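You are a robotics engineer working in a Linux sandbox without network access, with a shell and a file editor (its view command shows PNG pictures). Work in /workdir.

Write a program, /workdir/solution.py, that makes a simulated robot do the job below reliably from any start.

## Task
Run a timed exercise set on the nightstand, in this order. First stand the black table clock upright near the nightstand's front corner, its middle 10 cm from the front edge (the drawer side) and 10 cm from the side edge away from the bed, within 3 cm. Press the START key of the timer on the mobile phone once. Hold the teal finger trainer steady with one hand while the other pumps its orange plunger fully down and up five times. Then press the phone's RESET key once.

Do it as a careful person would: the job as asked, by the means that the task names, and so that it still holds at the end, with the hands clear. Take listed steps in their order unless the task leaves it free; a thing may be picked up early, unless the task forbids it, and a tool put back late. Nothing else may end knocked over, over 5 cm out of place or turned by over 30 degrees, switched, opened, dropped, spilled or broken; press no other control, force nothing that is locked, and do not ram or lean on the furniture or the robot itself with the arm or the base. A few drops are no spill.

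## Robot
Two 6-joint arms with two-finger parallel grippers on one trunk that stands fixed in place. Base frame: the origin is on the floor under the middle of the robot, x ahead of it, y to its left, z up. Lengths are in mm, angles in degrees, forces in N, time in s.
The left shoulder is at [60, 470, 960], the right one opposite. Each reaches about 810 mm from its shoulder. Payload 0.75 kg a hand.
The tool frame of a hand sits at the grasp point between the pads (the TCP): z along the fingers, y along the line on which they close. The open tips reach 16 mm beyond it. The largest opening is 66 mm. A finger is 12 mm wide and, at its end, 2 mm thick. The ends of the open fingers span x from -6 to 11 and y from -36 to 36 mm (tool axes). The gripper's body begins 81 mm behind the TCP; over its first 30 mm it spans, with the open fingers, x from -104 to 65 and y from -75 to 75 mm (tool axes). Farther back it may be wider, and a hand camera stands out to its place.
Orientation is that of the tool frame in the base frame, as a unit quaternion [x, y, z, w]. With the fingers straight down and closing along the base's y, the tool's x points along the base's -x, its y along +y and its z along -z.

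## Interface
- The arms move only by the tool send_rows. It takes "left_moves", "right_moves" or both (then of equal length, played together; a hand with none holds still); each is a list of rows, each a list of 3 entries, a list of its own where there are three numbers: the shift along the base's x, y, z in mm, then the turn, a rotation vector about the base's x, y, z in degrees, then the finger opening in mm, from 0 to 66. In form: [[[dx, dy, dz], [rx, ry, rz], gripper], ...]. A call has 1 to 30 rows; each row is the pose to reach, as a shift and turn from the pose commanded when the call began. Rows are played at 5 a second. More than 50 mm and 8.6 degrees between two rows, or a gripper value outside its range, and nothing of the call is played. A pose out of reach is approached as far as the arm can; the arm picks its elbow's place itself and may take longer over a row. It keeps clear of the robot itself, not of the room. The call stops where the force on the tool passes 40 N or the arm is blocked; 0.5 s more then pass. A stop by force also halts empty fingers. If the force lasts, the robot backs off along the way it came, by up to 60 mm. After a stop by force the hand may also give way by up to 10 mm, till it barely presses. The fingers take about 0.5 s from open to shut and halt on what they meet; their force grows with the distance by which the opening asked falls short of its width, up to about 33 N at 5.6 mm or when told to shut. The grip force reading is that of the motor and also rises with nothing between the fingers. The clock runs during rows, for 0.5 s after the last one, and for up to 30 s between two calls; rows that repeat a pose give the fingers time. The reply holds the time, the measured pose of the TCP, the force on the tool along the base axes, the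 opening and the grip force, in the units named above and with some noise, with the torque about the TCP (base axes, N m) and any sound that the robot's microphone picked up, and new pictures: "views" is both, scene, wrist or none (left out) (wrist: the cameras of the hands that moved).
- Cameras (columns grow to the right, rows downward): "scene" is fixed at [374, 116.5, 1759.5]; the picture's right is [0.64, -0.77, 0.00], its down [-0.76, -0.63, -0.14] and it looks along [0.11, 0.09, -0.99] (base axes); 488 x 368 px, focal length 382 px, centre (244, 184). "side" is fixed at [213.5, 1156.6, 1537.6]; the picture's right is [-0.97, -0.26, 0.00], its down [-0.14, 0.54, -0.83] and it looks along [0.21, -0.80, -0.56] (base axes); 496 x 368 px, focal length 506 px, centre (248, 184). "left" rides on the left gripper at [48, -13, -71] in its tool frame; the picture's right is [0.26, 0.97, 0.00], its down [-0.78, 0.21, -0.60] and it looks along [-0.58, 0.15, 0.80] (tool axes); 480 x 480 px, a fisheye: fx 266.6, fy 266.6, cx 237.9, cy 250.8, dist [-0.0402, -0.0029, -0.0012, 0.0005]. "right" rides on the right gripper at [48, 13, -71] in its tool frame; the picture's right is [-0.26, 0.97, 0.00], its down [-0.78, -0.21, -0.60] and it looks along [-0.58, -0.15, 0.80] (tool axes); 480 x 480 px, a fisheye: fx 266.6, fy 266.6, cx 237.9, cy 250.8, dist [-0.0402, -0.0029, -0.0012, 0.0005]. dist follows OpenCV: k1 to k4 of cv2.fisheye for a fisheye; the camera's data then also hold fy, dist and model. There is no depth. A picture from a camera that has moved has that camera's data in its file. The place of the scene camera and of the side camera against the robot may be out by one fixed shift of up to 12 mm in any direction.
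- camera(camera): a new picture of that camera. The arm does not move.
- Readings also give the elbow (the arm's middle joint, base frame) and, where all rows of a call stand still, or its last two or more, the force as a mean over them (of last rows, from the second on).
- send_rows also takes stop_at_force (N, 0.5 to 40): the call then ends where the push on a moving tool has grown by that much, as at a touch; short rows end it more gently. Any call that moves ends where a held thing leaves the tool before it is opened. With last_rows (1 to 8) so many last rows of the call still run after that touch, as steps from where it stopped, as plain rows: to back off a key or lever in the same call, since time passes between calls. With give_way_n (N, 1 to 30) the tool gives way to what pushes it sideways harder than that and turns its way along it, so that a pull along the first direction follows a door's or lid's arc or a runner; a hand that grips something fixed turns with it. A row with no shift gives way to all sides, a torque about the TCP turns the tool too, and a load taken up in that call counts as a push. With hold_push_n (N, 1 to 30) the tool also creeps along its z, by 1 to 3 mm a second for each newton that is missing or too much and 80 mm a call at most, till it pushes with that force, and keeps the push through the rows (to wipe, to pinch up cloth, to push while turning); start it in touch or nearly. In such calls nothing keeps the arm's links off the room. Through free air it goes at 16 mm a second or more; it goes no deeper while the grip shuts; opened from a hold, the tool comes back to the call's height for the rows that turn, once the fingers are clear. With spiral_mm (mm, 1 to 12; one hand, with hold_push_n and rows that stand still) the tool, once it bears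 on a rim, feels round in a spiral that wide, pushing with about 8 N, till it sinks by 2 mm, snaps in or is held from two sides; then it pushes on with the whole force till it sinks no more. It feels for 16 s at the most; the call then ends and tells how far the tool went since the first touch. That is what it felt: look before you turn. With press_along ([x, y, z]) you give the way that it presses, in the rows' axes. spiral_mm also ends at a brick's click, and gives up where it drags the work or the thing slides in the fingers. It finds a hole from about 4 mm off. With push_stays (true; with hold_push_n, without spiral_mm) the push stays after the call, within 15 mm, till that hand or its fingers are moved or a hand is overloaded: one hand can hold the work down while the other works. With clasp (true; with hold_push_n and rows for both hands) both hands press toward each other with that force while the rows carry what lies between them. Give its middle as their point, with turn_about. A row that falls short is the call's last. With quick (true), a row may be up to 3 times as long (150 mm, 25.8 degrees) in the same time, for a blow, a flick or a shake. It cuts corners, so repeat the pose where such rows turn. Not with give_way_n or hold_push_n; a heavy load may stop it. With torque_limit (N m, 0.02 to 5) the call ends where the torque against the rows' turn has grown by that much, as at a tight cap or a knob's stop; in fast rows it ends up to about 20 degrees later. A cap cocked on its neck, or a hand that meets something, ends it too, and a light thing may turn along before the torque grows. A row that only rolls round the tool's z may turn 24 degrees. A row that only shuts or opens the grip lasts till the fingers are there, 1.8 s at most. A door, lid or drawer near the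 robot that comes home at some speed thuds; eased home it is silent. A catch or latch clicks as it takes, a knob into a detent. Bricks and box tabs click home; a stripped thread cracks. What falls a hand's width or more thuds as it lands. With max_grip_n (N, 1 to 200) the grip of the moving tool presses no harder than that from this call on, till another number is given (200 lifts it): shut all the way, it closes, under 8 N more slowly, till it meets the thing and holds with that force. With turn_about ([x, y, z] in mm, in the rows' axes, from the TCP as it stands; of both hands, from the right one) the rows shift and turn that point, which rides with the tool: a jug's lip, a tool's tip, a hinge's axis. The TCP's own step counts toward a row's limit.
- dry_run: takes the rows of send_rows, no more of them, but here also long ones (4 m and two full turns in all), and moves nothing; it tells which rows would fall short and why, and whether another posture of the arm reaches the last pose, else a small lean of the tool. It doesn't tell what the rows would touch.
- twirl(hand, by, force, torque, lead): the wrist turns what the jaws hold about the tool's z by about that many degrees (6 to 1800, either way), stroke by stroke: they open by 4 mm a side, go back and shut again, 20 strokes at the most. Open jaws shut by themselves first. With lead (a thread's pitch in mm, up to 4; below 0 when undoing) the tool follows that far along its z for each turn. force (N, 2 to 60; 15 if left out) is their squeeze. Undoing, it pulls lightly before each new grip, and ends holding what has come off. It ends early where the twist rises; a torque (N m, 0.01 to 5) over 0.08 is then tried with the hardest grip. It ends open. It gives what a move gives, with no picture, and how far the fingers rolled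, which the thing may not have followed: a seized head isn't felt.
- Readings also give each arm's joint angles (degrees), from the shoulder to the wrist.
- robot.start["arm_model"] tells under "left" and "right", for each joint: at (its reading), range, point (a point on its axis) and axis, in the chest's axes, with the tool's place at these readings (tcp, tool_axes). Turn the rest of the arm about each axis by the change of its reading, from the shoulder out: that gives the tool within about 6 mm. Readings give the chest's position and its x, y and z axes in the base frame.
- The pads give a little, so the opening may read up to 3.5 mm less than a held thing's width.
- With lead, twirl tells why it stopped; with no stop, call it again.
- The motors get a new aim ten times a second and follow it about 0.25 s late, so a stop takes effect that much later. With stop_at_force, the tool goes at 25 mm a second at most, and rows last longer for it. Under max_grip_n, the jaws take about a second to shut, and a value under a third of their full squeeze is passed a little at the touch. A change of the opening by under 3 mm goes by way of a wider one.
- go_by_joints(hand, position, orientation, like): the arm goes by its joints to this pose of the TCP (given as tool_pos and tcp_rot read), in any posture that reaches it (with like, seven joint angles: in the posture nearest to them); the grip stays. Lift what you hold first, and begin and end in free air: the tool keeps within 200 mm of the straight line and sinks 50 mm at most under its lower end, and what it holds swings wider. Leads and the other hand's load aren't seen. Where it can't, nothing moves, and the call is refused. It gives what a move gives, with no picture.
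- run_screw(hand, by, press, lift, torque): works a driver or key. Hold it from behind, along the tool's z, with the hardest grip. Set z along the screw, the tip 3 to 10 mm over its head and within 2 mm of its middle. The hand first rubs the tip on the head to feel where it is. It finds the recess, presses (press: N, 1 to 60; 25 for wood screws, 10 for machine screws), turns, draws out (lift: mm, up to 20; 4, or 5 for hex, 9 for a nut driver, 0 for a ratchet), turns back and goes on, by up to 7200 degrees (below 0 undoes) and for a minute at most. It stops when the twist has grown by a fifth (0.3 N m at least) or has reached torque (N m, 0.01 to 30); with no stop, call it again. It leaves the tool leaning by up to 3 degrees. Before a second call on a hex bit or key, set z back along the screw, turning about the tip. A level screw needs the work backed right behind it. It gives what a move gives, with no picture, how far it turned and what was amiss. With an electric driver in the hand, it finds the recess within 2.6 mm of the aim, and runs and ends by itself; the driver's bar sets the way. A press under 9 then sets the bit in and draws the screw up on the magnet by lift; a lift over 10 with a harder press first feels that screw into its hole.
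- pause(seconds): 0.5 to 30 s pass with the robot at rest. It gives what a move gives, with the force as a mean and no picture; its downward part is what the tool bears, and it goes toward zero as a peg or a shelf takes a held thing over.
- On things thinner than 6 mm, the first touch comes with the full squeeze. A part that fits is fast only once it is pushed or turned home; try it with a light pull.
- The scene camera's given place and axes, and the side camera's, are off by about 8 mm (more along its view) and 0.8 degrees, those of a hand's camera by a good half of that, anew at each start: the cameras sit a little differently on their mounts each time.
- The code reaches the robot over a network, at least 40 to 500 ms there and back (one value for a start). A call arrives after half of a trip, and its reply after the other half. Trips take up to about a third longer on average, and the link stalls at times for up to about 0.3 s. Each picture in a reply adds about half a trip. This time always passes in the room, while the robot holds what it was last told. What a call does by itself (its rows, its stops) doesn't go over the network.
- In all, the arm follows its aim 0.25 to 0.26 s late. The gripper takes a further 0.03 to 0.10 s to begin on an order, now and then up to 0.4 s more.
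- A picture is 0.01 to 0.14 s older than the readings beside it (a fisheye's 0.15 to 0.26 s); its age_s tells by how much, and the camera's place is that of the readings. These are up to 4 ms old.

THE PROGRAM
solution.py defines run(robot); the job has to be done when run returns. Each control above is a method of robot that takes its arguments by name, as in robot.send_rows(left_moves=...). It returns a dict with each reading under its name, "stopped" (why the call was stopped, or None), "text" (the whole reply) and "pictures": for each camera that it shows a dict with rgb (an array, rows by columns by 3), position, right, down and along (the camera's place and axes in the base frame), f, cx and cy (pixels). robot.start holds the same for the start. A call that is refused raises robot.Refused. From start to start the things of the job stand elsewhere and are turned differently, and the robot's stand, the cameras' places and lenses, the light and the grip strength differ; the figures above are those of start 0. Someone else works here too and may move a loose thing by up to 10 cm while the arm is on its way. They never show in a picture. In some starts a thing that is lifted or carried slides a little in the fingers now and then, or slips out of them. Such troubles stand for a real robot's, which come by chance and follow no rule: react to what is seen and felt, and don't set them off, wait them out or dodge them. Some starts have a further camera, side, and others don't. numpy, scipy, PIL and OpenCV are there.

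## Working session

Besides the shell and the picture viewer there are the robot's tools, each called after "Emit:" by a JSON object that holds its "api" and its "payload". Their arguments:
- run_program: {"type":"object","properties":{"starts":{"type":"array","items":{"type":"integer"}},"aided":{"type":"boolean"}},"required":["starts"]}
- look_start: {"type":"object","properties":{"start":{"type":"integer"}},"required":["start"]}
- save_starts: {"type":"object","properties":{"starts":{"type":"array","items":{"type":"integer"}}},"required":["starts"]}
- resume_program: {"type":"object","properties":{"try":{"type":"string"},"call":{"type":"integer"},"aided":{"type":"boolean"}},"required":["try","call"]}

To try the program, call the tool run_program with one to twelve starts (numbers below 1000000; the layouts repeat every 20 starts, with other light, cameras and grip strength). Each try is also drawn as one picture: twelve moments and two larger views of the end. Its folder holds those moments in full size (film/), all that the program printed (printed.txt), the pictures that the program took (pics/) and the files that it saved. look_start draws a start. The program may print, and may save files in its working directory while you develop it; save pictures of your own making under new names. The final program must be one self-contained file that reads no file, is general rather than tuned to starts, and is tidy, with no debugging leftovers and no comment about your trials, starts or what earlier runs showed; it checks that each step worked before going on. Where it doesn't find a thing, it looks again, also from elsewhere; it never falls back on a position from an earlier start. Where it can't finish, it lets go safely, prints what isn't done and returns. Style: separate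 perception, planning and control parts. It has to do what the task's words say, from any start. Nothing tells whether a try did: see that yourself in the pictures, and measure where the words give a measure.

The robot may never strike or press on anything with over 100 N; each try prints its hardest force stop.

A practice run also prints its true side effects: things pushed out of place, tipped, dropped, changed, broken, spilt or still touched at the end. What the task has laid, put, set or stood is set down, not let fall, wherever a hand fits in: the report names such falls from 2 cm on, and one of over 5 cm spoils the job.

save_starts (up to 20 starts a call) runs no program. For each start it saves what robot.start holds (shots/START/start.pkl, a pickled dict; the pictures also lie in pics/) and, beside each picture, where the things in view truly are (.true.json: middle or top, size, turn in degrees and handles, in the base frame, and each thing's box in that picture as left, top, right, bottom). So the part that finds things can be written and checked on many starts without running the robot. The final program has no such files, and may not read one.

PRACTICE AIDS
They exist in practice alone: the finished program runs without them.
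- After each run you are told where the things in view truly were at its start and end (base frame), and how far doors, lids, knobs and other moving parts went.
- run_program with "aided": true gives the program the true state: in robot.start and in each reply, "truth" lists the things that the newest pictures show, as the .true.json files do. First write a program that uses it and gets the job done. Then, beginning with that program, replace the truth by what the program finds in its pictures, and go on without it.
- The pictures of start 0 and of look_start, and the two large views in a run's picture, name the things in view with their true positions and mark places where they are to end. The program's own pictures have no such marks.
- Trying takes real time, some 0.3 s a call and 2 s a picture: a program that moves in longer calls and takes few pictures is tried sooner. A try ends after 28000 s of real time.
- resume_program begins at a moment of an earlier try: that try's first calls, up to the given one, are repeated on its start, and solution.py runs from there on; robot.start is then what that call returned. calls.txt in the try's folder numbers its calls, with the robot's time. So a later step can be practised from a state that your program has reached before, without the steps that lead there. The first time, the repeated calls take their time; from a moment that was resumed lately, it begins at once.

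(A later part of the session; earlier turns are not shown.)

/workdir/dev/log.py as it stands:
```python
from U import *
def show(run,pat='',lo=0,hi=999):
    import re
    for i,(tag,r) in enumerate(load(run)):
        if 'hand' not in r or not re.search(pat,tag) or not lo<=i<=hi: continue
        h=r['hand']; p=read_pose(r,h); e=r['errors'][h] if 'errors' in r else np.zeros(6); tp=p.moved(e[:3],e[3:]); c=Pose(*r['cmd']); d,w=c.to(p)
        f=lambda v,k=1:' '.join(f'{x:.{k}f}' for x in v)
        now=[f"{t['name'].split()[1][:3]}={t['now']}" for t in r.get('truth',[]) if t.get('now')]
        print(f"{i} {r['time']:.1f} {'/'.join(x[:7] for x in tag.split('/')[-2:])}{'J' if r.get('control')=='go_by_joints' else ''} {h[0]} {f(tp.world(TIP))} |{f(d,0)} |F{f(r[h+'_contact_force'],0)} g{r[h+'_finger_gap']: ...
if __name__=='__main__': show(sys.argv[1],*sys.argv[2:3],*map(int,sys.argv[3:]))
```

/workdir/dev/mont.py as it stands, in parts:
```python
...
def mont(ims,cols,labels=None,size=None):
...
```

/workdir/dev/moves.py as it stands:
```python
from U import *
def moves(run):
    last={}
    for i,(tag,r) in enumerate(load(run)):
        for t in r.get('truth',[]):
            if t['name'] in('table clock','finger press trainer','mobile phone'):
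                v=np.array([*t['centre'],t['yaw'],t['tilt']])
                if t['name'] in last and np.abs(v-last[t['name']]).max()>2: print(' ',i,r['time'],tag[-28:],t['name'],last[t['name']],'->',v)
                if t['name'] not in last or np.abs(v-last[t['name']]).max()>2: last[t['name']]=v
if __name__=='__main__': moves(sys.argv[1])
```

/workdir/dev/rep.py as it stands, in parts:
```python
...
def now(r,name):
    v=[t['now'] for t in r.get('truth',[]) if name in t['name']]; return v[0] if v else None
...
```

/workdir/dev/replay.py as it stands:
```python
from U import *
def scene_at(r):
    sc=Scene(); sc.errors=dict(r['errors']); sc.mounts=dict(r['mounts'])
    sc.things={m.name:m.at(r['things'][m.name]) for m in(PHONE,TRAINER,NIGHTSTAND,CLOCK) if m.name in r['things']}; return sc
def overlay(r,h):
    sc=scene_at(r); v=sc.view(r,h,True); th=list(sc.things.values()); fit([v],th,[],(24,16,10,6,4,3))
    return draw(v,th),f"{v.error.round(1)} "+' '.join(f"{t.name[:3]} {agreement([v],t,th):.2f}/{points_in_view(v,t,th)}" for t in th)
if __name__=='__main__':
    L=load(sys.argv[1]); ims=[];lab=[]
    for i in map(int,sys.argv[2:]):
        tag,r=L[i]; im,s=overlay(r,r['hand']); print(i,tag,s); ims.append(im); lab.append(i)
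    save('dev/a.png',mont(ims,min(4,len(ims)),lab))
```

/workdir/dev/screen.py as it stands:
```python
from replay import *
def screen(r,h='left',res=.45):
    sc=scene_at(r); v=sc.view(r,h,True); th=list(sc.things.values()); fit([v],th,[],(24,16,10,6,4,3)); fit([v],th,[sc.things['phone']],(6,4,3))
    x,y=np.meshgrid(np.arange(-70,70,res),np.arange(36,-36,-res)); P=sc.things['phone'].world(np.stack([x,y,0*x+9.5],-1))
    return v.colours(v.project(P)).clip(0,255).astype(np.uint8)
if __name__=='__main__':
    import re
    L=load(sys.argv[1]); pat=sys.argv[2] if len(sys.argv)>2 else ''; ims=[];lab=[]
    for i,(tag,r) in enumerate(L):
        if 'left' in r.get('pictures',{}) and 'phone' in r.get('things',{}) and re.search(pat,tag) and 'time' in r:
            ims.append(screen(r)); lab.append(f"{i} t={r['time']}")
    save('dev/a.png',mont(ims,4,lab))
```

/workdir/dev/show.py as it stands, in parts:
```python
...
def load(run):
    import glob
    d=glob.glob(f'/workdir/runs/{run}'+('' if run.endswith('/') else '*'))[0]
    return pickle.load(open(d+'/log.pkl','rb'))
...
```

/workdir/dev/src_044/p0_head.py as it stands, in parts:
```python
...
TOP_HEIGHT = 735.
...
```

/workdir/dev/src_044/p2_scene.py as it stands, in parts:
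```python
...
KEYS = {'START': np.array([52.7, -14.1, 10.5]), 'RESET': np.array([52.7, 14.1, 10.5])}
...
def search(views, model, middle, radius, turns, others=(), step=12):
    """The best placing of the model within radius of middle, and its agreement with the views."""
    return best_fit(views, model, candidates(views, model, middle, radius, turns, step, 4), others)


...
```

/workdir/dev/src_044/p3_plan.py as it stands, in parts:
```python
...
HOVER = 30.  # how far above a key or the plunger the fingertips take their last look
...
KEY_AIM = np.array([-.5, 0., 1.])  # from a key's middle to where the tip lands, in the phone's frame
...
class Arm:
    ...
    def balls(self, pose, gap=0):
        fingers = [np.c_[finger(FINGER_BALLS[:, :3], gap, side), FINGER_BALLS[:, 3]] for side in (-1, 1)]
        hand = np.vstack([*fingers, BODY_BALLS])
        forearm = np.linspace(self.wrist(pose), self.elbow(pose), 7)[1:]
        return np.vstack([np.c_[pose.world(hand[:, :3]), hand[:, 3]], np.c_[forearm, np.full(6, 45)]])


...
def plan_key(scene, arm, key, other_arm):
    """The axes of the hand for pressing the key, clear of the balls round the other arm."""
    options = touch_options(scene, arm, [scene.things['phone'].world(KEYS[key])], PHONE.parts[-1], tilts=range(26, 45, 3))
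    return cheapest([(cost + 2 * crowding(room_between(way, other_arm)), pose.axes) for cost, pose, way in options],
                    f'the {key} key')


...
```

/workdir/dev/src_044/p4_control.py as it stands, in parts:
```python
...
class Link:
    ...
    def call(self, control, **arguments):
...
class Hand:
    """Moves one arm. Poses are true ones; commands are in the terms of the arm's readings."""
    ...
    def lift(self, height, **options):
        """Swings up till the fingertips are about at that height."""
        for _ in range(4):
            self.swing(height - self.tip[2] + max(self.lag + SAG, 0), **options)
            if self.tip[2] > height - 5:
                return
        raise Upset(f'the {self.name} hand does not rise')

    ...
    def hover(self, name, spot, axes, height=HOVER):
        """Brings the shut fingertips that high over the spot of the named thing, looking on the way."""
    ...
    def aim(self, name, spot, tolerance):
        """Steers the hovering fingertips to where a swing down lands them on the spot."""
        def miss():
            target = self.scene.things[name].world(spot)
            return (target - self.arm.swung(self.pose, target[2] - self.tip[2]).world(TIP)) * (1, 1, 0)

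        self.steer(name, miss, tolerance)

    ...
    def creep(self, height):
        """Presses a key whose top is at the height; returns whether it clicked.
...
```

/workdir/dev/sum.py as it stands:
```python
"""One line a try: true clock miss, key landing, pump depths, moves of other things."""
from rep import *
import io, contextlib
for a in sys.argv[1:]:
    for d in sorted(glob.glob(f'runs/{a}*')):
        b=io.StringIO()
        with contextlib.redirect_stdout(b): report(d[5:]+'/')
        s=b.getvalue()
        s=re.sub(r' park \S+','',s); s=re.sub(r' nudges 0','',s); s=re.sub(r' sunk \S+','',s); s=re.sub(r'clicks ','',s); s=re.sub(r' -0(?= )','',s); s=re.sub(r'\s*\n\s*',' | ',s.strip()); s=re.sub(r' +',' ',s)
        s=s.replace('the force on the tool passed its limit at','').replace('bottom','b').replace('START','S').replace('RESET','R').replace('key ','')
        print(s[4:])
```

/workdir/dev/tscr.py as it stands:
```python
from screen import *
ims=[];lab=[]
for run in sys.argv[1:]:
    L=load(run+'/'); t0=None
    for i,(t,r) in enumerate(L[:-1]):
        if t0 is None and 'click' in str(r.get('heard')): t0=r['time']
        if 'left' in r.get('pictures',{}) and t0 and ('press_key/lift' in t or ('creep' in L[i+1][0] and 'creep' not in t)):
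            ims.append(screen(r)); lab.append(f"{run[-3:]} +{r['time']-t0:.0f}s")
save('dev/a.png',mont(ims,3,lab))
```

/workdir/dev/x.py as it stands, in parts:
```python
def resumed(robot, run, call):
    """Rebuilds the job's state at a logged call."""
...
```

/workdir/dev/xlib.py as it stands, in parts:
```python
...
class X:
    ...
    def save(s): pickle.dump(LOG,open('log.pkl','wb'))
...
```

```bash
cd /workdir && python dev/sum.py 045; python dev/log.py 045_start33/ | cut -c1-150 | sed -n 15,150p | grep -v look_ar; python dev/moves.py 045_start33/;  python dev/moves.py 045_start115/
```

```text
start0/ maxF 29@exerc | S 1+0 at[ 1. -0.5 0.2] 19s 0.8->1.0 bar False | R 1+0 at[-3.8 1.6 0.1] 10s 0.7->1.0 bar True | pump 12.1 15 15 15 15 15 15 b 784.6 holdFz 11..13 z 769 done 38s
start112/ maxF 34@exerc | S 1+0 at[ 1. -0.5 -0.7] 14s 0.7->1.0 bar False | R 1+0 at[-2. 0.5 -0.8] 20s 0.8->1.0 bar True | pump 13.1 14.8 15 15 15 15 15 b 783.1 holdFz 13..15 z 769 done 39s
start113/ maxF 37@pump | S 1+0 at[-1.5 0.4 -0.2] 18s 0.6->1.0 bar False | R 1+0 at[-1. 1. 0.6] 13s 0.7->1.0 bar True | pump 14.4 15 15 15 15 14.9 15 15 15 15 b 785.4 holdFz 11..13 z 769 done 39s
start114/ maxF 24@aim | S 1+0 at[-1.1 -0.7 -0.3] 10s 0.8->1.0 bar False | R 1+0 at[ 0.3 -1.1 0.1] 25s 0.6->1.0 bar True | pump 14.2 15 15 15 15 15 15 b 784.3 holdFz 11..13 z 769 done 39s
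start115/ maxF 24@pump | S 1+0 at[-2.3 1.2 -0.7] 17s 0.7->1.0 bar False | R 1+0 at[-0.1 0.3 -0.4] 6s 0.6->1.0 bar True | pump 13.7 15 15 15 15 15 15 b 783.3 holdFz 13..14 z 770 done 39s | ! 20 ove_loaded/<lambda>/lift/swing stopped in row 7 (right hand): the held thing left the tool; the commanded pose None
start116/ maxF 26@exerc | S 1+0 at[-1.4 -0.8 -0.7] 14s 0.7->1.0 bar False | R 1+0 at[-1.5 1.1 -0.7] 14s 0.7->1.0 bar True | pump 10.1 12.6 14.4 15 15 15 15 15 b 783.5 holdFz 13..16 z 769 done 42s
start117/ maxF 27@exerc | S 1+0 at[-0.8 -0.6 -0.6] 15s 0.7->1.0 bar False | R 1+0 at[-1.7 0.5 -0.2] 17s 0.6->1.0 bar True | pump 13.1 14.7 15 15 15 15 15 b 784.1 holdFz 11..13 z 769 done 38s
start15/ maxF 24@lift | S 1+0 at[-1.2 0.8 -0.1] 4s 0.9->1.0 bar False | R 1+0 at[-2.1 1.2 0.1] 14s 0.7->1.0 bar True | pump 12.4 14.9 15 15 15 15 14.9 b 784.0 holdFz 13..15 z 770 done 39s
start24/ maxF 23@pump | S 2+0 at[-1.3 0. -0.2] 18s 0.7->1.0 bar False | R 1+0 at[-0.4 -0.2 -0.4] 18s 0.6->1.0 bar True | pump 12.8 15 15 15 15 15 15 b 783.7 holdFz 13..16 z 770 done 36s
start33/ maxF 35@pump | S 1+0 at[-0.9 1.4 0.2] 32s nudges 1 0.6->0.9 bar True | S 1+0 at[-1.3 -0.8 -0. ] 38s 0.7->0.9 bar False | R 1+0 at[-0.9 -0.1 0.1] 25s 0.6->1.0 bar True | pump 15 15 15 15 15 15 15 15 b 785.7 holdFz 10..13 z 768 done 133s | ! 39 ove_loaded/<lambda>/lift/swing stopped in row 4 (right hand):  40 N (t None | ! 44 rry_clock/move_loaded/<lambda> stopped in row 5 (right hand):  40 N (t None
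start34/ maxF 24@press | S 1+0 at[0.5 0.3 0.5] 13s 0.7->1.0 bar False | R 1+0 at[-1.4 -0.2 0. ] 17s 0.6->1.0 bar True | pump 13.8 15 15 15 15 15 15 b 784.3 holdFz 11..13 z 769 done 37s
start42/ maxF 23@aim | S 1+0 at[-0.8 0.6 -0. ] 13s 0.7->1.0 bar False | R 1+0 at[-1. 1.5 -0.9] 15s 0.7->1.0 bar True | pump 13.6 15 15 15 15 15 15 b 784.4 holdFz 12..13 z 768 done 39s
19 43.7 move_cl/grip_cl r 525.0 27.3 767.4 |-3 -3 -9 |F-9 -9 7 g48    
20 46.3 lift/swing r 536.0 42.8 854.7 |-5 -4 -40 |F5 6 -8 g48    P
21 48.9 <lambda/bear r 536.3 43.7 853.3 |-2 0 -2 |F-6 -8 8 g48    
22 50.6 move_cl/release r 535.4 43.2 846.2 |-3 -0 -9 |F-4 -5 6 g66    
23 52.1 move_cl/release r 475.2 1.4 886.0 |-1 -2 -28 |F9 12 -7 g66    
26 55.5 travel/withdra r 476.3 2.8 923.0 |-0 -1 -29 |F7 12 -9 g66    
33 71.0 approac/travelJ r 453.1 -2.2 869.4 |0 -0 -4 |F3 1 5 g66    
34 72.1 approac/travel r 452.9 -2.5 869.0 |-0 -1 -4 |F1 2 5 g66    P
35 74.0 move_cl/approac r 502.1 25.4 806.6 |-2 -4 -8 |F-10 -12 6 g66    P
36 76.5 move_cl/approac r 561.7 72.4 768.3 |-4 -3 -11 |F-12 -12 9 g66    
37 78.6 move_cl/grip_cl r 562.9 72.0 768.2 |-3 -4 -11 |F-9 -8 8 g48    
38 80.8 lift/swing r 576.9 87.4 806.5 |-7 -9 -88 |F9 11 -27 g48    P
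39 82.3 lift/swing r 579.0 92.0 816.4 |-10 -10 -128 |F3 4 -2 g48  stopped in row 4 (right hand): the force on the tool passed its limit at 40 N (the r
40 84.1 lift/swing r 583.4 96.5 831.0 |-5 -7 -63 |F2 3 -13 g48    P
41 85.5 lift/swing r 586.3 99.8 843.1 |-5 -6 -77 |F5 7 -20 g48    P
42 86.7 lift/swing r 588.1 101.7 850.0 |-4 -6 -83 |F7 9 -23 g48    P
43 87.9 lift/swing r 589.7 103.5 856.7 |-3 -5 -82 |F12 15 -26 g48    P
44 89.9 move_lo/<lambda r 530.2 151.6 855.6 |178 -98 -46 |F0 -1 -2 g48  stopped in row 5 (right hand): the force on the tool passed its limit at 40 N 
45 93.2 move_lo/<lambda r 351.2 247.4 855.5 |0 -3 -46 |F1 2 -9 g48    
46 95.8 move_lo/<lambda r 339.1 209.1 774.3 |-0 -9 -39 |F3 9 -11 g48    
47 98.1 <lambda/bear r 338.3 209.8 774.6 |1 -1 -1 |F-4 -12 10 g48    
48 99.8 move_cl/release r 338.0 208.4 768.8 |1 -2 -6 |F-2 -6 7 g66    
49 101.3 move_cl/release r 291.2 157.2 810.7 |0 -5 -30 |F5 17 -9 g66    
52 105.2 travel/withdra r 240.2 103.7 910.1 |3 -0 -20 |F4 14 -8 g66    
59 120.2 hover/travelJ r 427.9 -41.3 937.1 |-2 1 -2 |F2 0 5 g66    
60 121.8 hover/travel r 428.9 -42.3 935.2 |-1 -0 -4 |F-1 -2 4 g0    P
61 124.3 prepare/hover r 463.0 66.9 827.5 |-2 -4 -10 |F-10 -12 6 g0    P
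62 126.3 prepare/hover r 468.2 82.5 817.2 |-2 -5 -10 |F-10 -13 6 g0    P
63 127.8 aim/steer r 469.0 87.0 815.9 |-2 -5 -11 |F-8 -10 5 g0    P
64 130.5 hover/travelJ l 480.0 205.3 943.7 |-4 4 -7 |F-10 8 0 g66    
65 132.0 hover/travel l 481.2 203.6 944.3 |-3 2 -7 |F-7 5 -0 g0    P
66 134.1 press_k/hover l 520.1 176.8 831.4 |-7 2 -8 |F-12 7 3 g0    P
67 135.9 press_k/hover l 533.8 168.7 778.4 |-7 3 -8 |F-12 8 5 g0    P
68 137.4 aim/steer l 542.2 165.6 778.8 |-5 1 -7 |F-15 7 3 g0    P
69 138.9 aim/steer l 539.8 168.2 776.3 |-4 1 -10 |F4 -5 2 g0    P
70 140.4 aim/steer l 537.7 169.7 774.1 |-4 2 -12 |F4 -3 1 g0    P
71 141.9 press_k/creep l 533.6 171.7 760.8 |-3 1 -6 |F-7 3 3 g0    
72 143.0 press_k/creep l 530.7 174.1 750.2 |-2 1 -6 |F-3 1 4 g0    
73 145.0 creep/wait l 530.7 174.3 749.8 |-2 1 -6 |F-3 1 6 g0    
74 146.9 creep/wait l 530.7 174.3 749.7 |-2 1 -6 |F-3 1 5 g0    
75 148.8 creep/wait l 530.7 174.5 749.3 |-2 2 -6 |F-3 0 5 g0    
76 150.7 creep/wait l 530.6 174.6 748.9 |-2 2 -7 |F-3 2 4 g0    
77 152.6 creep/wait l 530.6 174.7 748.6 |-2 2 -7 |F-2 1 4 g0    
78 154.5 creep/wait l 530.3 174.9 748.5 |-3 2 -7 |F-2 1 3 g0    
79 156.4 creep/wait l 530.3 175.0 748.3 |-3 2 -7 |F-3 2 3 g0    
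80 158.3 creep/wait l 530.3 175.0 748.0 |-3 2 -8 |F-2 1 3 g0    
81 160.2 creep/wait l 530.2 175.0 747.5 |-3 2 -8 |F-3 1 4 g0    
82 162.2 creep/wait l 530.2 175.1 747.3 |-3 2 -8 |F-2 1 3 g0    
83 164.1 creep/wait l 530.2 175.1 747.1 |-3 2 -9 |F-2 1 3 g0  sta=0.1   
84 166.0 creep/wait l 530.2 175.1 747.0 |-3 2 -9 |F-2 1 3 g0  sta=0.2   
85 167.9 creep/wait l 530.3 175.0 747.1 |-3 2 -9 |F-2 0 4 g0  sta=0.3   
86 169.8 creep/wait l 530.3 175.0 747.0 |-3 2 -9 |F-2 1 3 g0  sta=0.4   
87 171.7 creep/wait l 530.3 175.0 746.9 |-3 2 -9 |F-2 1 2 g0  sta=0.5   
88 172.8 creep/swing l 530.2 175.4 746.8 |-2 2 -7 |F-5 2 3 g0  sta=0.5   
89 174.8 creep/wait l 530.2 175.4 746.7 |-2 2 -8 |F-4 3 4 g0 click sta=0.6   
90 181.1 creep/wait l 529.9 175.4 746.4 |-2 2 -8 |F-4 2 3 g0  sta=0.9   
91 182.6 lift/swing l 541.6 168.1 787.2 |-6 4 -27 |F11 -8 -8 g0    P
92 184.5 travel/withdra l 508.0 188.2 931.0 |1 0 -20 |F12 -8 -3 g0    
95 190.9 travel/withdra r 452.1 18.4 911.5 |1 -1 -29 |F12 12 -7 g0    
102 204.6 hover/travelJ l 479.6 206.0 943.6 |-4 4 -7 |F-10 8 0 g66    
103 206.1 hover/travel l 481.1 204.0 944.5 |-2 2 -6 |F-6 5 2 g0    P
104 208.2 press_k/hover l 519.6 179.1 831.5 |-7 3 -7 |F-12 8 4 g0    P
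105 209.9 press_k/hover l 534.9 169.0 779.2 |-6 3 -7 |F-12 8 5 g0    P
106 211.4 aim/steer l 540.4 165.6 779.8 |-6 1 -6 |F-13 8 3 g0    P
107 212.9 aim/steer l 541.4 168.4 779.8 |-4 1 -7 |F-6 2 3 g0    P
108 214.4 aim/steer l 541.3 168.7 779.6 |-2 2 -7 |F1 -1 3 g0    P
109 215.9 aim/steer l 538.5 169.7 776.9 |-3 3 -10 |F6 -3 2 g0    P
110 217.5 press_k/creep l 533.6 171.7 761.3 |-2 2 -4 |F-6 3 4 g0    
111 218.6 press_k/creep l 529.8 174.3 750.4 |-2 2 -4 |F-5 2 4 g0    
112 220.5 creep/wait l 529.7 174.3 750.1 |-2 2 -4 |F-4 3 4 g0    
113 222.4 creep/wait l 529.6 174.2 749.7 |-2 2 -5 |F-4 2 5 g0    
114 224.3 creep/wait l 529.5 174.2 749.4 |-2 2 -5 |F-4 2 4 g0    
115 226.3 creep/wait l 529.2 174.3 749.2 |-3 2 -5 |F-4 3 4 g0    
116 228.2 creep/wait l 529.0 174.3 748.9 |-3 2 -6 |F-3 1 4 g0    
117 230.1 creep/wait l 529.2 174.3 748.5 |-3 2 -6 |F-4 2 3 g0    
118 232.1 creep/wait l 529.1 174.3 748.2 |-3 2 -6 |F-4 2 3 g0    
119 233.9 creep/wait l 529.0 174.3 748.0 |-3 2 -7 |F-3 2 3 g0    
120 235.8 creep/wait l 528.9 174.4 748.0 |-3 2 -7 |F-3 2 3 g0    
121 237.7 creep/wait l 528.8 174.4 747.7 |-3 2 -7 |F-3 1 3 g0    
122 239.6 creep/wait l 528.7 174.5 747.5 |-3 2 -7 |F-2 1 3 g0    
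123 241.6 creep/wait l 528.6 174.5 747.2 |-3 2 -7 |F-3 1 3 g0    
124 243.4 creep/wait l 528.6 174.5 747.1 |-3 2 -7 |F-2 1 3 g0  sta=0.1   
125 245.3 creep/wait l 528.6 174.5 747.0 |-3 2 -8 |F-3 2 2 g0  sta=0.2   
126 247.3 creep/wait l 528.6 174.5 746.9 |-3 2 -8 |F-2 0 2 g0  sta=0.3   
127 249.2 creep/wait l 528.6 174.5 746.8 |-3 2 -8 |F-2 1 3 g0  sta=0.4   
128 251.1 creep/wait l 528.6 174.5 746.7 |-3 2 -8 |F-2 1 3 g0  sta=0.4   
129 253.0 creep/wait l 528.6 174.5 746.7 |-3 2 -8 |F-2 1 3 g0  sta=0.5   
130 254.9 creep/wait l 528.6 174.4 746.6 |-3 2 -8 |F-1 1 3 g0  sta=0.6   
131 256.8 creep/wait l 528.5 174.4 746.5 |-3 2 -8 |F-2 1 2 g0 click sta=0.7   
132 263.1 creep/wait l 528.5 174.3 746.3 |-3 2 -8 |F-0 1 2 g0  sta=0.9   
133 264.6 lift/swing l 540.4 167.3 786.6 |-7 4 -28 |F8 -6 -8 g0    P
134 269.1 hover/travelJ r 427.4 -40.5 936.8 |-2 1 -2 |F2 1 5 g66    
135 270.6 hover/travel r 428.4 -42.0 935.6 |-1 -0 -3 |F-0 -0 5 g0    P
136 273.2 prepare/hover r 462.2 67.8 828.4 |-3 -3 -9 |F-10 -12 7 g0    P
137 275.1 prepare/hover r 468.0 83.7 817.8 |-3 -4 -10 |F-11 -13 6 g0    P
138 277.1 aim/steer r 470.0 87.3 816.4 |-2 -4 -11 |F-10 -12 6 g0    P
140 281.2 hold_tr/bear r 462.3 80.4 768.4 |3 2 12 |F-2 -2 12 g0    
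141 282.9 travel/withdra l 507.6 185.8 930.3 |0 -0 -21 |F13 -6 -3 g0    
142 284.0 hover/travelJ l 433.8 133.5 926.7 |-1 3 -24 |F3 -3 -8 g0    
143 285.1 hover/travel l 433.2 133.1 927.5 |-1 2 -23 |F4 -2 -8 g0    P
144 287.2 exercis/hover l 454.8 115.5 831.4 |-3 5 -7 |F-10 9 3 g0    P
145 289.1 exercis/pump l 448.3 119.5 785.9 |7 -5 17 |F4 -4 19 g0  plu=15.0   
146 290.2 pump/sink l 448.4 119.5 785.8 |9 -7 23 |F-9 8 22 g0  plu=15.0   
147 291.4 pump/sink l 448.4 119.5 785.7 |11 -9 29 |F-2 2 29 g0  plu=15.0   
148 292.4 pump/sink l 448.5 119.5 785.7 |13 -10 35 |F-6 4 34 g0  plu=15.0   
149 294.1 lift/swing l 454.2 114.6 821.8 |-4 5 -26 |F4 -2 -8 g0    
150 295.9 exercis/pump l 448.7 118.5 785.9 |9 -7 20 |F4 -3 20 g0  plu=15.0   
151 297.6 lift/swing l 453.4 113.5 823.0 |-5 5 -25 |F9 -9 -6 g0    
152 299.3 exercis/pump l 448.6 119.1 786.0 |9 -6 20 |F2 -1 22 g0  plu=15.0   
153 301.0 lift/swing l 454.5 113.2 823.7 |-4 5 -24 |F12 -10 -5 g0    
154 302.7 exercis/pump l 449.2 118.8 785.9 |9 -7 20 |F1 1 21 g0  plu=15.0   
155 304.4 lift/swing l 453.6 113.9 819.6 |-5 5 -28 |F2 -1 -8 g0    
156 306.1 exercis/pump l 449.7 118.1 785.9 |9 -7 20 |F3 -1 20 g0  plu=15.0   
157 307.8 lift/swing l 453.1 114.9 824.2 |-6 6 -23 |F6 -6 -8 g0    
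158 309.4 exercis/withdra l 444.3 123.1 931.4 |0 -0 -19 |F12 -10 -3 g0    
159 311.6 travel/withdra r 430.1 -39.7 916.6 |-0 1 -22 |F10 10 -6 g0    
160 314.6 exercis/travelJ r 335.6 -86.0 1036.6 |1 1 -23 |F2 1 -9 g0    
161 315.7 exercis/travel r 336.1 -86.1 1037.9 |2 1 -21 |F2 -1 -8 g0    
162 317.3 hover/travelJ l 501.5 218.7 930.0 |-2 -1 -21 |F15 -8 -2 g0    
163 318.4 hover/travel l 502.2 220.4 930.2 |-1 1 -21 |F12 -7 -4 g0    P
164 320.5 press_k/hover l 541.5 197.8 831.1 |-5 3 -8 |F-12 5 3 g0    P
165 322.2 press_k/hover l 557.1 188.9 780.4 |-5 3 -6 |F-13 8 4 g0    P
166 323.8 aim/steer l 562.3 187.4 779.0 |-4 3 -6 |F-15 6 3 g0    P
167 325.4 aim/steer l 563.0 186.6 779.1 |-3 2 -7 |F-3 2 3 g0    P
  20 46.3 e_loaded/<lambda>/lift/swing table clock [ 518.   22.  802. -149.    0.] -> [ 524.   37.  816. -148.   24.]
  22 50.6 ock/move_clock/release_clock table clock [ 524.   37.  816. -148.   24.] -> [ 556.   59.  802. -147.    0.]
  38 80.8 e_loaded/<lambda>/lift/swing table clock [ 556.   59.  802. -147.    0.] -> [ 567.   76.  841. -146.    3.]
  39 82.3 e_loaded/<lambda>/lift/swing table clock [ 567.   76.  841. -146.    3.] -> [ 569.   80.  851. -146.    4.]
  40 84.1 e_loaded/<lambda>/lift/swing table clock [ 569.   80.  851. -146.    4.] -> [ 572.   84.  861. -145.    8.]
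  41 85.5 e_loaded/<lambda>/lift/swing table clock [ 572.   84.  861. -145.    8.] -> [ 575.   87.  873. -146.    9.]
  42 86.7 e_loaded/<lambda>/lift/swing table clock [ 575.   87.  873. -146.    9.] -> [ 577.   88.  880. -146.    9.]
  43 87.9 e_loaded/<lambda>/lift/swing table clock [ 577.   88.  880. -146.    9.] -> [ 578.   90.  887. -146.   10.]
  44 89.9 y_clock/move_loaded/<lambda> table clock [ 578.   90.  887. -146.   10.] -> [ 519.  137.  887. -142.   10.]
  45 93.2 y_clock/move_loaded/<lambda> table clock [ 519.  137.  887. -142.   10.] -> [ 340.  229.  887. -133.   11.]
  46 95.8 y_clock/move_loaded/<lambda> table clock [ 340.  229.  887. -133.   11.] -> [ 329.  193.  806. -133.    4.]
  48 99.8 ock/move_clock/release_clock table clock [ 329.  193.  806. -133.    4.] -> [ 330.  196.  802. -133.    0.]
  20 44.6 e_loaded/<lambda>/lift/swing table clock [ 556.    8.  802. -149.    0.] -> [ 564.   18.  802. -150.    0.]
  37 78.3 e_loaded/<lambda>/lift/swing table clock [ 564.   18.  802. -150.    0.] -> [ 574.   28.  872. -150.    5.]
  38 79.5 e_loaded/<lambda>/lift/swing table clock [ 574.   28.  872. -150.    5.] -> [ 575.   29.  893. -150.    7.]
  39 83.2 y_clock/move_loaded/<lambda> table clock [ 575.   29.  893. -150.    7.] -> [ 369.  177.  904. -137.   11.]
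  40 85.5 y_clock/move_loaded/<lambda> table clock [ 369.  177.  904. -137.   11.] -> [ 366.  167.  818. -137.    5.]
  41 87.2 ck/move_loaded/<lambda>/bear table clock [ 366.  167.  818. -137.    5.] -> [ 365.  165.  807. -137.    4.]
  43 90.5 ock/move_clock/release_clock table clock [ 365.  165.  807. -137.    4.] -> [ 365.  168.  802. -137.    0.]
```

```bash
cd /workdir && python dev/tscr.py 045_start33 045_start24; python dev/log.py 045_start24/ | cut -c1-150 | grep -A4 -B12 "click sta"
```

```text
50 97.2 press_k/creep l 575.2 136.9 761.9 |-2 3 -7 |F-6 4 4 g0    
51 98.2 press_k/creep l 572.4 139.5 752.3 |-1 3 -4 |F5 -2 4 g0    
52 99.3 press_k/creep l 572.1 139.7 750.5 |-1 2 -4 |F4 -2 5 g0    
53 101.1 creep/wait l 571.7 139.7 749.3 |-1 2 -5 |F3 -2 4 g0    
54 103.0 creep/wait l 571.2 140.0 749.1 |-2 3 -5 |F2 -1 5 g0    
55 104.8 creep/wait l 570.9 140.0 748.3 |-2 3 -6 |F0 0 4 g0    
56 106.6 creep/wait l 570.6 140.1 747.8 |-2 3 -7 |F0 0 5 g0    
57 108.5 creep/wait l 570.2 140.1 747.4 |-3 3 -7 |F-0 0 4 g0    
58 110.3 creep/wait l 570.0 140.2 747.0 |-3 3 -7 |F-2 1 3 g0    
59 112.2 creep/wait l 570.1 140.3 746.8 |-3 3 -8 |F-0 2 5 g0  sta=0.2   
60 114.0 creep/wait l 570.1 140.3 746.6 |-3 3 -8 |F-1 1 4 g0  sta=0.4   
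61 115.8 creep/wait l 570.1 140.3 746.4 |-3 3 -8 |F-2 0 3 g0  sta=0.6   
62 117.7 creep/wait l 570.1 140.3 746.3 |-3 3 -8 |F-1 1 3 g0 click sta=0.7   
63 123.9 creep/wait l 569.6 140.4 745.8 |-3 3 -9 |F-7 6 3 g0 click sta=1.0   
64 125.4 lift/swing l 578.8 134.3 782.4 |-7 6 -32 |F7 -2 -8 g0    P
66 128.3 hold_tr/bear r 419.9 53.8 769.9 |2 4 15 |F-5 -7 16 g0    
67 129.9 travel/withdra l 545.5 156.6 926.5 |2 -0 -25 |F16 -9 -2 g0    
68 131.6 hover/travelJ l 471.4 84.1 941.3 |-3 2 -9 |F-17 10 -2 g0    
```

View /workdir/dev/a.png

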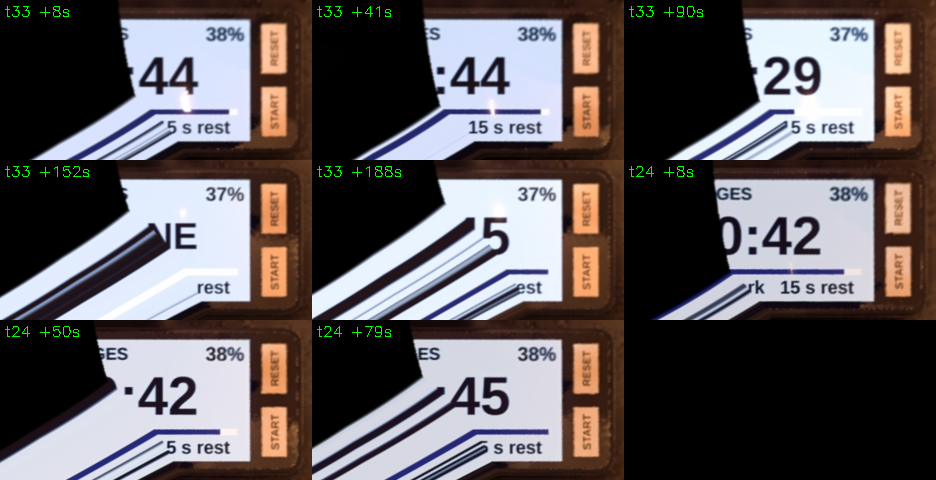

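```bash
cd /workdir; cat > dev/audit.py <<'E'
from screen import *
ims=[];lab=[]
for a in sys.argv[1:]:
  for d in sorted(glob.glob(f'runs/{a}*')):
    L=load(d[5:]+'/'); t0=None; last=None
    for i,(t,r) in enumerate(L[:-1]):
        if t0 is None and 'click' in str(r.get('heard')): t0=r['time']
        if 'left' in r.get('pictures',{}) and t0 and 'creep' in L[i+1][0] and 'creep' not in t: last=r
    if last: ims.append(screen(last,res=.9)[8:72,35:130]); lab.append(f"{d[6:8]}/{d.split('start')[1]}")
save('dev/a.png',mont(ims,12,lab))
print(len(ims))
E
python dev/audit.py 026 027 028 029 030 031 032 037 043 044 045
```

```text
Traceback (most recent call last):
  File "/workdir/dev/audit.py", line 5, in <module>
    L=load(d[5:]+'/'); t0=None; last=None
  File "/workdir/dev/show.py", line 6, in load
    return pickle.load(open(d+'/log.pkl','rb'))
                       ~~~~^^^^^^^^^^^^^^^^^^^
FileNotFoundError: [Errno 2] No such file or directory: '/workdir/runs/027_start12//log.pkl'
```

View /workdir/dev/a.png

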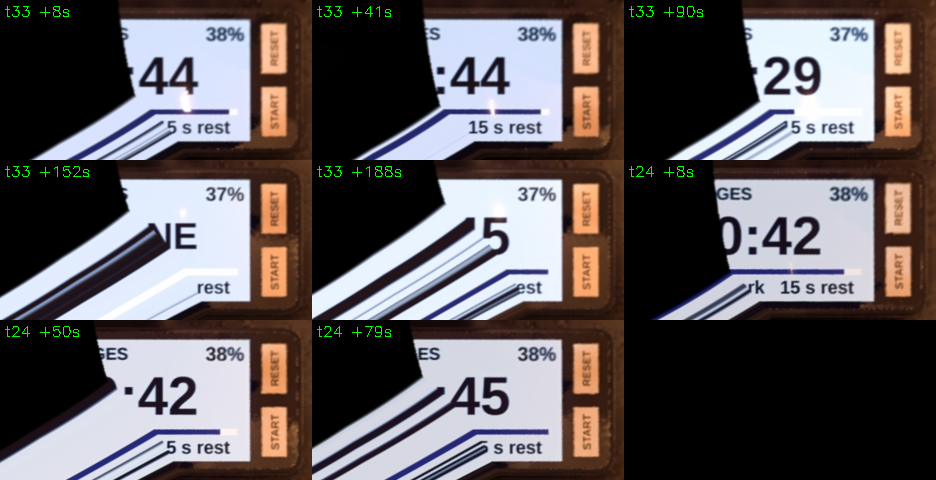

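```bash
cd /workdir && sed -i 's/^    L=load(d\[5:\]+.\/.); t0=None; last=None/    if not os.path.exists(d+"\/log.pkl"): continue\n&/; 1a import os' dev/audit.py && python dev/audit.py 026 028 029 030 031 032 037 043 044 045
```

```text
100
```

View /workdir/dev/a.png

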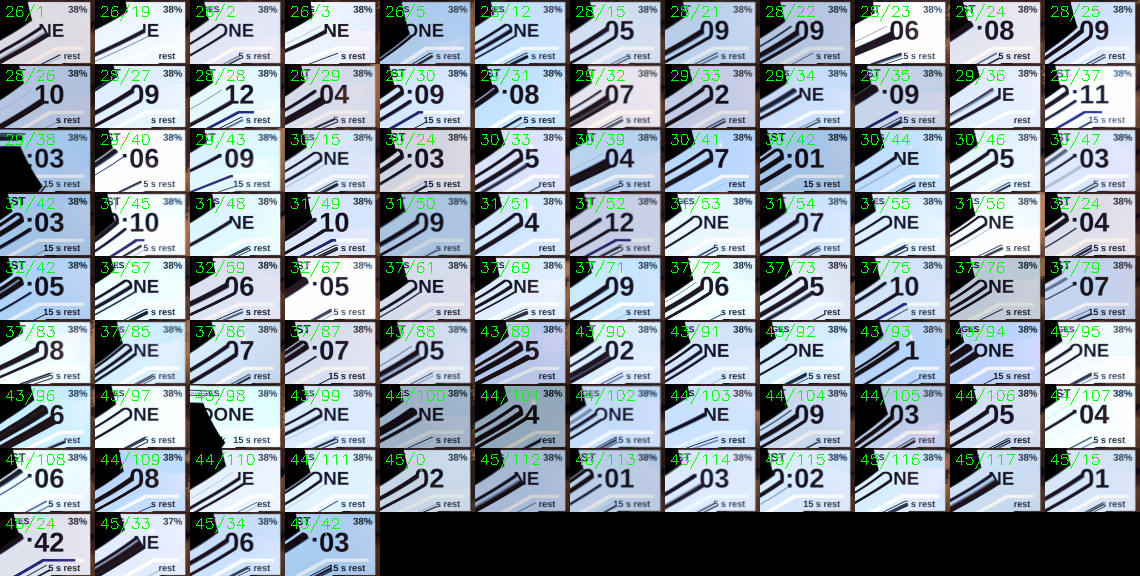

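```bash
cd /workdir && cat > dev/twait.py <<'E'
from rep import *
import os,pickle
R=[]
for a in sys.argv[1:]:
  for d in sorted(glob.glob(f'runs/{a}*')):
    if not os.path.exists(d+"/log.pkl"): continue
    L=load(d[5:]+'/')
    for i,(t,r) in enumerate(L):
        if 'creep' in t or ('press_key/lift' in t):
            k=[now(r,'start key'),now(r,'reset key')]
            R.append(dict(run=d[5:],i=i,tag=t.split('/')[-1],full=t,t=r['time'],rows=len(r['kw']['left_moves']),pos=np.array(r['left_tool_pos']),F=np.array(r['left_contact_force']),q=np.array(r['left_joint angles']),key=max([x for x in k if x is not None] or [np.nan]),clicks=str(r.get('heard')).count('click'),text=r['text'],moves=r['kw']['left_moves']))
pickle.dump(R,open('dev/waits.pkl','wb'))
E
python dev/twait.py 028 029 030 031 032 037 043 044 045; python - <<'E'
import pickle,numpy as np
R=pickle.load(open('/workdir/dev/waits.pkl','rb'))
S=[]
for a,b in zip(R,R[1:]):
    if a['run']==b['run'] and b['i']==a['i']+1 and b['tag']=='wait' and a['tag']=='wait':
        S.append((b['rows'],np.linalg.norm((b['F']-a['F'])[:2]),np.linalg.norm((b['pos']-a['pos'])[:2]),a['key'],b['key'],b['clicks'],b))
for rows in (6,28):
    X=np.array([s[1:3] for s in S if s[0]==rows]); print(rows,len(X),np.percentile(X[:,0],[50,90,99,99.7,100]).round(1),np.percentile(X[:,1],[50,90,99,100]).round(2))
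for s in sorted(S,key=lambda s:-s[1])[:14]: print(s[6]['run'],s[6]['i'],s[0],np.round(s[1:6],2))
b=[r for r in R if r['run']=='045_start24' and r['i'] in(61,62,63)]
for r in b: print(r['text'][:900],'\n',r['moves'][0],r['moves'][-1],'\n')
E
```

```text
6 1410 [ 0.9  1.9  5.9  8.  14.4] [0.14 0.36 0.61 1.32]
28 146 [1.  2.  3.3 6.  8. ] [0.1  0.32 0.45 0.51]
045_start115 71 6 [14.38  1.32 -0.    0.    0.  ]
043_start95 54 6 [11.57  1.12 -0.   -0.    0.  ]
030_start41 56 6 [ 8.39  0.2  -0.   -0.    0.  ]
028_start21 85 6 [ 8.28  0.14 -0.    0.1   0.  ]
045_start114 54 6 [ 8.05  0.5  -0.    0.6   0.  ]
045_start24 63 28 [7.96 0.51 0.7  1.   1.  ]
029_start32 53 6 [ 7.95  0.1  -0.   -0.    0.  ]
044_start104 57 6 [ 6.96  0.   -0.    0.1   0.  ]
043_start99 57 6 [ 6.5   0.14 -0.    0.    0.  ]
044_start110 55 6 [ 6.38  0.22 -0.   -0.    0.  ]
043_start98 100 6 [6.26 0.14 0.5  0.8  1.  ]
043_start98 51 6 [ 6.13  0.67 -0.   -0.    0.  ]
043_start90 105 6 [ 6.11  0.32 -0.   -0.    0.  ]
044_start108 75 6 [ 5.99  0.22 -0.   -0.    0.  ]
time: 115.8
left_tool_pos: [564.7, 136.4, 765.6]
left_tcp_rot: [0.258, 0.937, -0.07, 0.226]
left_contact_force: [-1.5, 0.0, 2.9]
left_mean force: [-1.0, 0.78, 3.43]
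left_wrist_torque: [0.14, 0.15, 0.01]
left_finger_gap: 0.0
left_gripper_force: 15.8
left_joint angles: [33.6, 48.9, 0.0, 75.4, -0.8, 28.3, 3.5]
left_elbow: [283.1, 322.8, 1110.0]
right_tool_pos: [407.7, 69.8, 832.2]
right_tcp_rot: [0.651, -0.619, 0.075, -0.433]
right_contact_force: [-1.7, -2.7, 1.5]
right_mean force: [-1.74, -2.82, 2.04]
right_wrist_torque: [-0.04, -0.06, -0.03]
right_finger_gap: 0.1
right_gripper_force: 17.7
right_joint angles: [63.6, 45.0, 0.0, 80.8, -76.2, 21.6, 36.3]
right_elbow: [171.7, -244.2, 1128.4]
left joints allow a turn about the tool's z of: [180.0, -170.0]
chest position: [-0.1, 0.1, 960.0]
chest axes: [[1.0, 0.0, 0.0], [0.0, 1.0, 0.0], [0.0, 0.0, 1.0]] 
 [[0.0, 0.0, 0.0], [0.0, 0.0, 0.0], 0.0] [[0.0, 0.0, 0.0], [0.0, 0.0, 0.0], 0.0] 

time: 117.7
left_tool_pos: [564.7, 136.4, 765.5]
left_tcp_rot: [0.258, 0.937, -0.07, 0.226]
left_contact_force: [-0.6, 0.7, 3.4]
left_mean force: [-1.29, 0.65, 3.57]
left_wrist_torque: [0.15, 0.14, -0.03]
left_finger_gap: 0.0
left_gripper_force: 16.0
left_joint angles: [33.6, 49.0, 0.0, 75.4, -0.8, 28.3, 3.5]
left_elbow: [283.1, 322.8, 1110.0]
right_tool_pos: [407.7, 69.8, 832.1]
right_tcp_rot: [0.651, -0.619, 0.075, -0.433]
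right_contact_force: [-1.5, -3.0, 2.5]
right_mean force: [-1.69, -2.67, 1.85]
right_wrist_torque: [0.01, -0.05, 0.04]
right_finger_gap: 0.1
right_gripper_force: 17.7
right_joint angles: [63.6, 45.0, 0.0, 80.8, -76.2, 21.6, 36.3]
right_elbow: [171.7, -244.2, 1128.4]
left joints allow a turn about the tool's z of: [180.0, -170.0]
chest position: [-0.1, 0.1, 960.0]
chest axes: [[1.0, 0.0, 0.0], [0.0, 1.0, 0.0], [0.0, 0.0, 1.0]]
heard: click 
 [[0.0, 0.0, 0.0], [0.0, 0.0, 0.0], 0.0] [[0.0, 0.0, 0.0], [0.0, 0.0, 0.0], 0.0] 

time: 123.9
left_tool_pos: [564.2, 136.5, 765.0]
left_tcp_rot: [0.257, 0.937, -0.069, 0.224]
left_contact_force: [-6.8, 5.7, 3.3]
left_mean force: [-8.17, 5.83, 3.34]
left_wrist_torque: [-0.19, -0.19, 0.03]
left_finger_gap: 0.0
left_gripper_force: 15.8
left_joint angles: [33.7, 49.0, 0.0, 75.2, -1.2, 28.7, 3.8]
left_elbow: [283.1, 322.8, 1110.0]
right_tool_pos: [407.8, 69.8, 831.5]
right_tcp_rot: [0.652, -0.619, 0.074, -0.432]
right_contact_force: [-0.6, -2.1, 1.7]
right_mean force: [-1.43, -2.52, 1.73]
right_wrist_torque: [-0.01, -0.06, 0.01]
right_finger_gap: 0.1
right_gripper_force: 17.4
right_joint angles: [63.6, 45.0, 0.0, 80.8, -76.2, 21.6, 36.2]
right_elbow: [171.7, -244.2, 1128.4]
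left joints allow a turn about the tool's z of: [180.0, -170.0]
chest position: [-0.1, 0.1, 960.0]
chest axes: [[1.0, 0.0, 0.0], [0.0, 1.0, 0.0], [0.0, 0.0, 1.0]]
heard: click 
 [[0.0, 0.0, 0.0], [0.0, 0.0, 0.0], 0.0] [[0.0, 0.0, 0.0], [0.0, 0.0, 0.0], 0.0] 
```

```bash
cd /workdir && python - <<'E'
import pickle,numpy as np,re,collections
R=pickle.load(open('/workdir/dev/waits.pkl','rb'))
def mf(r):
    m=re.search(r'left_mean force: (\[.*?\])',r['text']); return np.array(eval(m.group(1))) if m else None
n=0; J=[]; idx=0; cnt=collections.Counter(); jc=collections.Counter()
for a,b in zip(R,R[1:]):
    same=a['run']==b['run'] and b['i']==a['i']+1
    if same and b['tag']=='wait' and a['tag']=='wait':
        idx+=1; cnt[idx]+=1
        d=np.linalg.norm((mf(b)-mf(a))[:2])
        if d>2.5: jc[idx]+=1; J.append((b['run'],b['i'],idx,b['rows'],round(d,1),a['key'],b['key'],b['clicks'],(b['q']-a['q']).round(1), round(b['t']-a['t'],1)))
    else: idx=0
for j in J:
    if j[2]>1: print(*j)
print([(k,jc[k],cnt[k]) for k in sorted(cnt)])
E
grep -n "pause" dev/*.py | head; cat dev/resume.py
```

```text
028_start21 85 2 6 5.8 -0.0 0.1 0 [0.  0.  0.  0.1 0.  0.  0. ] 2.0
028_start21 86 3 6 6.5 0.1 0.3 0 [-0.1  0.   0.  -0.1  0.2  0.  -0.1] 1.8
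029_start32 53 4 6 7.2 -0.0 -0.0 0 [0.  0.1 0.  0.  0.  0.  0. ] 1.8
029_start32 102 3 22 3.7 0.8 1.0 0 [ 0.   0.   0.  -0.1  0.   0.   0. ] 5.0
029_start40 87 2 6 2.7 -0.0 0.2 0 [0.  0.1 0.  0.  0.  0.  0. ] 1.9
030_start41 56 2 6 2.9 -0.0 -0.0 0 [ 0.   0.   0.  -0.1  0.   0.   0. ] 1.8
030_start41 57 3 6 5.1 -0.0 -0.0 0 [0.  0.1 0.  0.1 0.  0.  0. ] 1.9
031_start45 55 2 6 5.4 -0.0 -0.0 0 [0.  0.1 0.  0.  0.  0.  0. ] 1.8
031_start45 57 4 6 4.0 0.3 0.6 1 [ 0.   0.   0.   0.   0.  -0.1  0. ] 1.8
031_start50 56 4 6 10.9 -0.0 -0.0 0 [ 0.   0.1  0.   0.1  0.  -0.3  0. ] 1.7
031_start50 57 5 6 4.8 -0.0 0.1 0 [0.  0.  0.  0.1 0.  0.  0. ] 1.8
032_start24 114 2 6 2.8 -0.0 -0.0 0 [0.  0.1 0.  0.  0.  0.  0. ] 1.9
037_start61 54 3 6 2.7 -0.0 -0.0 0 [0. 0. 0. 0. 0. 0. 0.] 1.9
037_start61 58 7 6 6.2 0.5 0.7 1 [0.  0.  0.  0.  0.  0.  0.1] 2.0
037_start85 53 2 6 3.0 0.0 0.5 0 [0.  0.  0.  0.1 0.  0.  0. ] 2.2
043_start90 105 2 6 2.7 -0.0 -0.0 0 [ 0.   0.   0.   0.   0.   0.  -0.1] 1.9
043_start90 106 3 6 9.0 -0.0 -0.0 0 [0.  0.1 0.  0.  0.  0.  0. ] 1.8
043_start95 55 2 6 2.7 -0.0 -0.0 0 [ 0.   0.   0.  -0.1  0.   0.   0. ] 2.0
043_start97 59 6 6 2.6 0.2 0.4 0 [0. 0. 0. 0. 0. 0. 0.] 1.9
043_start98 100 6 6 10.0 0.5 0.8 1 [0. 0. 0. 0. 0. 0. 0.] 1.9
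043_start99 57 5 6 2.8 -0.0 0.0 0 [0. 0. 0. 0. 0. 0. 0.] 2.1
043_start99 58 6 6 3.0 0.0 0.1 0 [ 0.   0.   0.  -0.1  0.   0.   0. ] 2.0
044_start101 102 7 6 2.6 -0.0 -0.0 0 [0. 0. 0. 0. 0. 0. 0.] 1.9
044_start104 57 6 6 5.4 -0.0 0.1 0 [0.  0.1 0.  0.  0.  0.  0. ] 1.8
044_start104 97 3 6 3.9 -0.0 -0.0 0 [0.  0.1 0.  0.1 0.  0.  0. ] 1.8
044_start108 76 2 6 3.5 -0.0 -0.0 0 [0. 0. 0. 0. 0. 0. 0.] 1.8
044_start110 56 5 6 3.7 -0.0 0.0 0 [ 0.   0.1  0.  -0.1  0.   0.1  0. ] 2.1
045_start114 55 4 6 7.5 0.6 0.8 1 [ 0.   0.   0.   0.  -0.2  0.   0. ] 1.9
045_start115 71 2 6 11.2 -0.0 0.0 0 [ 0.   0.1  0.   0.   0.2  0.3 -0.3] 1.9
045_start117 60 8 28 3.1 0.7 1.0 0 [0. 0. 0. 0. 0. 0. 0.] 6.2
045_start24 63 10 28 8.6 0.7 1.0 1 [ 0.1  0.   0.  -0.2 -0.4  0.4  0.3] 6.2
[(1, 16, 197), (2, 10, 194), (3, 6, 182), (4, 4, 171), (5, 3, 163), (6, 4, 147), (7, 2, 132), (8, 1, 109), (9, 0, 88), (10, 1, 69), (11, 0, 48), (12, 0, 32), (13, 0, 22), (14, 0, 16), (15, 0, 9), (16, 0, 6), (17, 0, 4), (18, 0, 3), (19, 0, 2), (20, 0, 2), (21, 0, 1)]
dev/x2.py:14:            for k in range(3): D.append((h,x.cmd[h],x.note('pause',robot.pause(seconds=1),h)))

def resumed(robot, run, call):
    """Rebuilds the job's state at a logged call."""
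    L = pickle.load(open(f'/workdir/runs/{run}/log.pkl', 'rb'))
    r = L[call][1]
    robot.start['arm_model'] = L[0][1]['arm_model']; robot.start['pictures'] = L[0][1]['pictures']
    job = Job(robot)
    job.scene.errors = dict(r['errors']); job.scene.mounts = dict(r['mounts'])
    job.scene.things = {m.name: m.at(r['things'][m.name]) for m in (PHONE, TRAINER, NIGHTSTAND, CLOCK) if m.name in r['things']}
    for h, (p, a, o, f) in r['state']['hands'].items():
        hand = getattr(job, h); job.link.commands[h], hand.opening, hand.free_lag = Pose(p, a), o, f
    if 'hand' in r: job.link.commands[r['hand']] = Pose(*r['cmd'])
    job.strokes, job.clicked = r['state']['strokes'], dict(r['state']['clicked'])
    return job
```

```bash
cd /workdir && python dev/log.py 045_start24/ | cut -c1-120 | sed -n 36,44p; grep -n "^ *4[5-9]\|^ *50" runs/045_start24/calls.txt | cut -c1-120; cat > dev/e9.py <<'E'

def _wait(self, seconds):
    self.link.call('pause', seconds=seconds + .5)
def _run(robot):
    job = resumed(robot, '045_start24', 49)
    Hand.wait = _wait
    hand = job.left
    for n in range(24):
        key = ('START', 'RESET')[n % 2]; spot = KEYS[key] + KEY_AIM
        if n:
            hand.hover('phone', spot, plan_key(job.scene, hand.arm, key, job.right.arm.balls(job.right.pose)))
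            hand.aim('phone', spot, 1.5)
        hand.creep(TOP_HEIGHT + spot[2])
        hand.lift(TOP_HEIGHT + spot[2] + HOVER, pace=45, rest=2, look=True)
E
cat dev/resume.py dev/e9.py > dev/x.py; cat dev/build.sh; sh dev/build.sh dev/x.py
```

```text
44 87.8 hover/travel l 519.3 169.7 941.6 |-3 3 -9 |F-13 9 -1 g0    P
45 89.8 press_k/hover l 561.1 144.8 829.8 |-5 4 -9 |F-16 10 3 g0    P
46 91.4 press_k/hover l 574.9 137.3 776.4 |-5 4 -10 |F-16 11 5 g0    P
47 92.9 aim/steer l 580.4 133.8 776.2 |-4 4 -10 |F-18 13 4 g0    P
48 94.3 aim/steer l 580.4 133.5 776.3 |-2 3 -10 |F-1 2 3 g0    P
49 95.8 aim/steer l 578.0 134.7 773.0 |-3 3 -13 |F9 -6 0 g0    P
50 97.2 press_k/creep l 575.2 136.9 761.9 |-2 3 -7 |F-6 4 4 g0    
51 98.2 press_k/creep l 572.4 139.5 752.3 |-1 3 -4 |F5 -2 4 g0    
52 99.3 press_k/creep l 572.1 139.7 750.5 |-1 2 -4 |F4 -2 5 g0    
45:45 89.8 s send_rows
46:46 91.4 s send_rows
47:47 92.9 s send_rows
48:48 94.3 s send_rows
49:49 95.8 s send_rows
50:50 97.2 s send_rows
cd /workdir; if [ "$1" = final ]; then cat src/p*.py > solution.py; else cat src/p*.py dev/wrap.py $1 > solution.py; fi; python -m py_compile solution.py && wc -l solution.py; rm -rf __pycache__
1364 solution.py
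```

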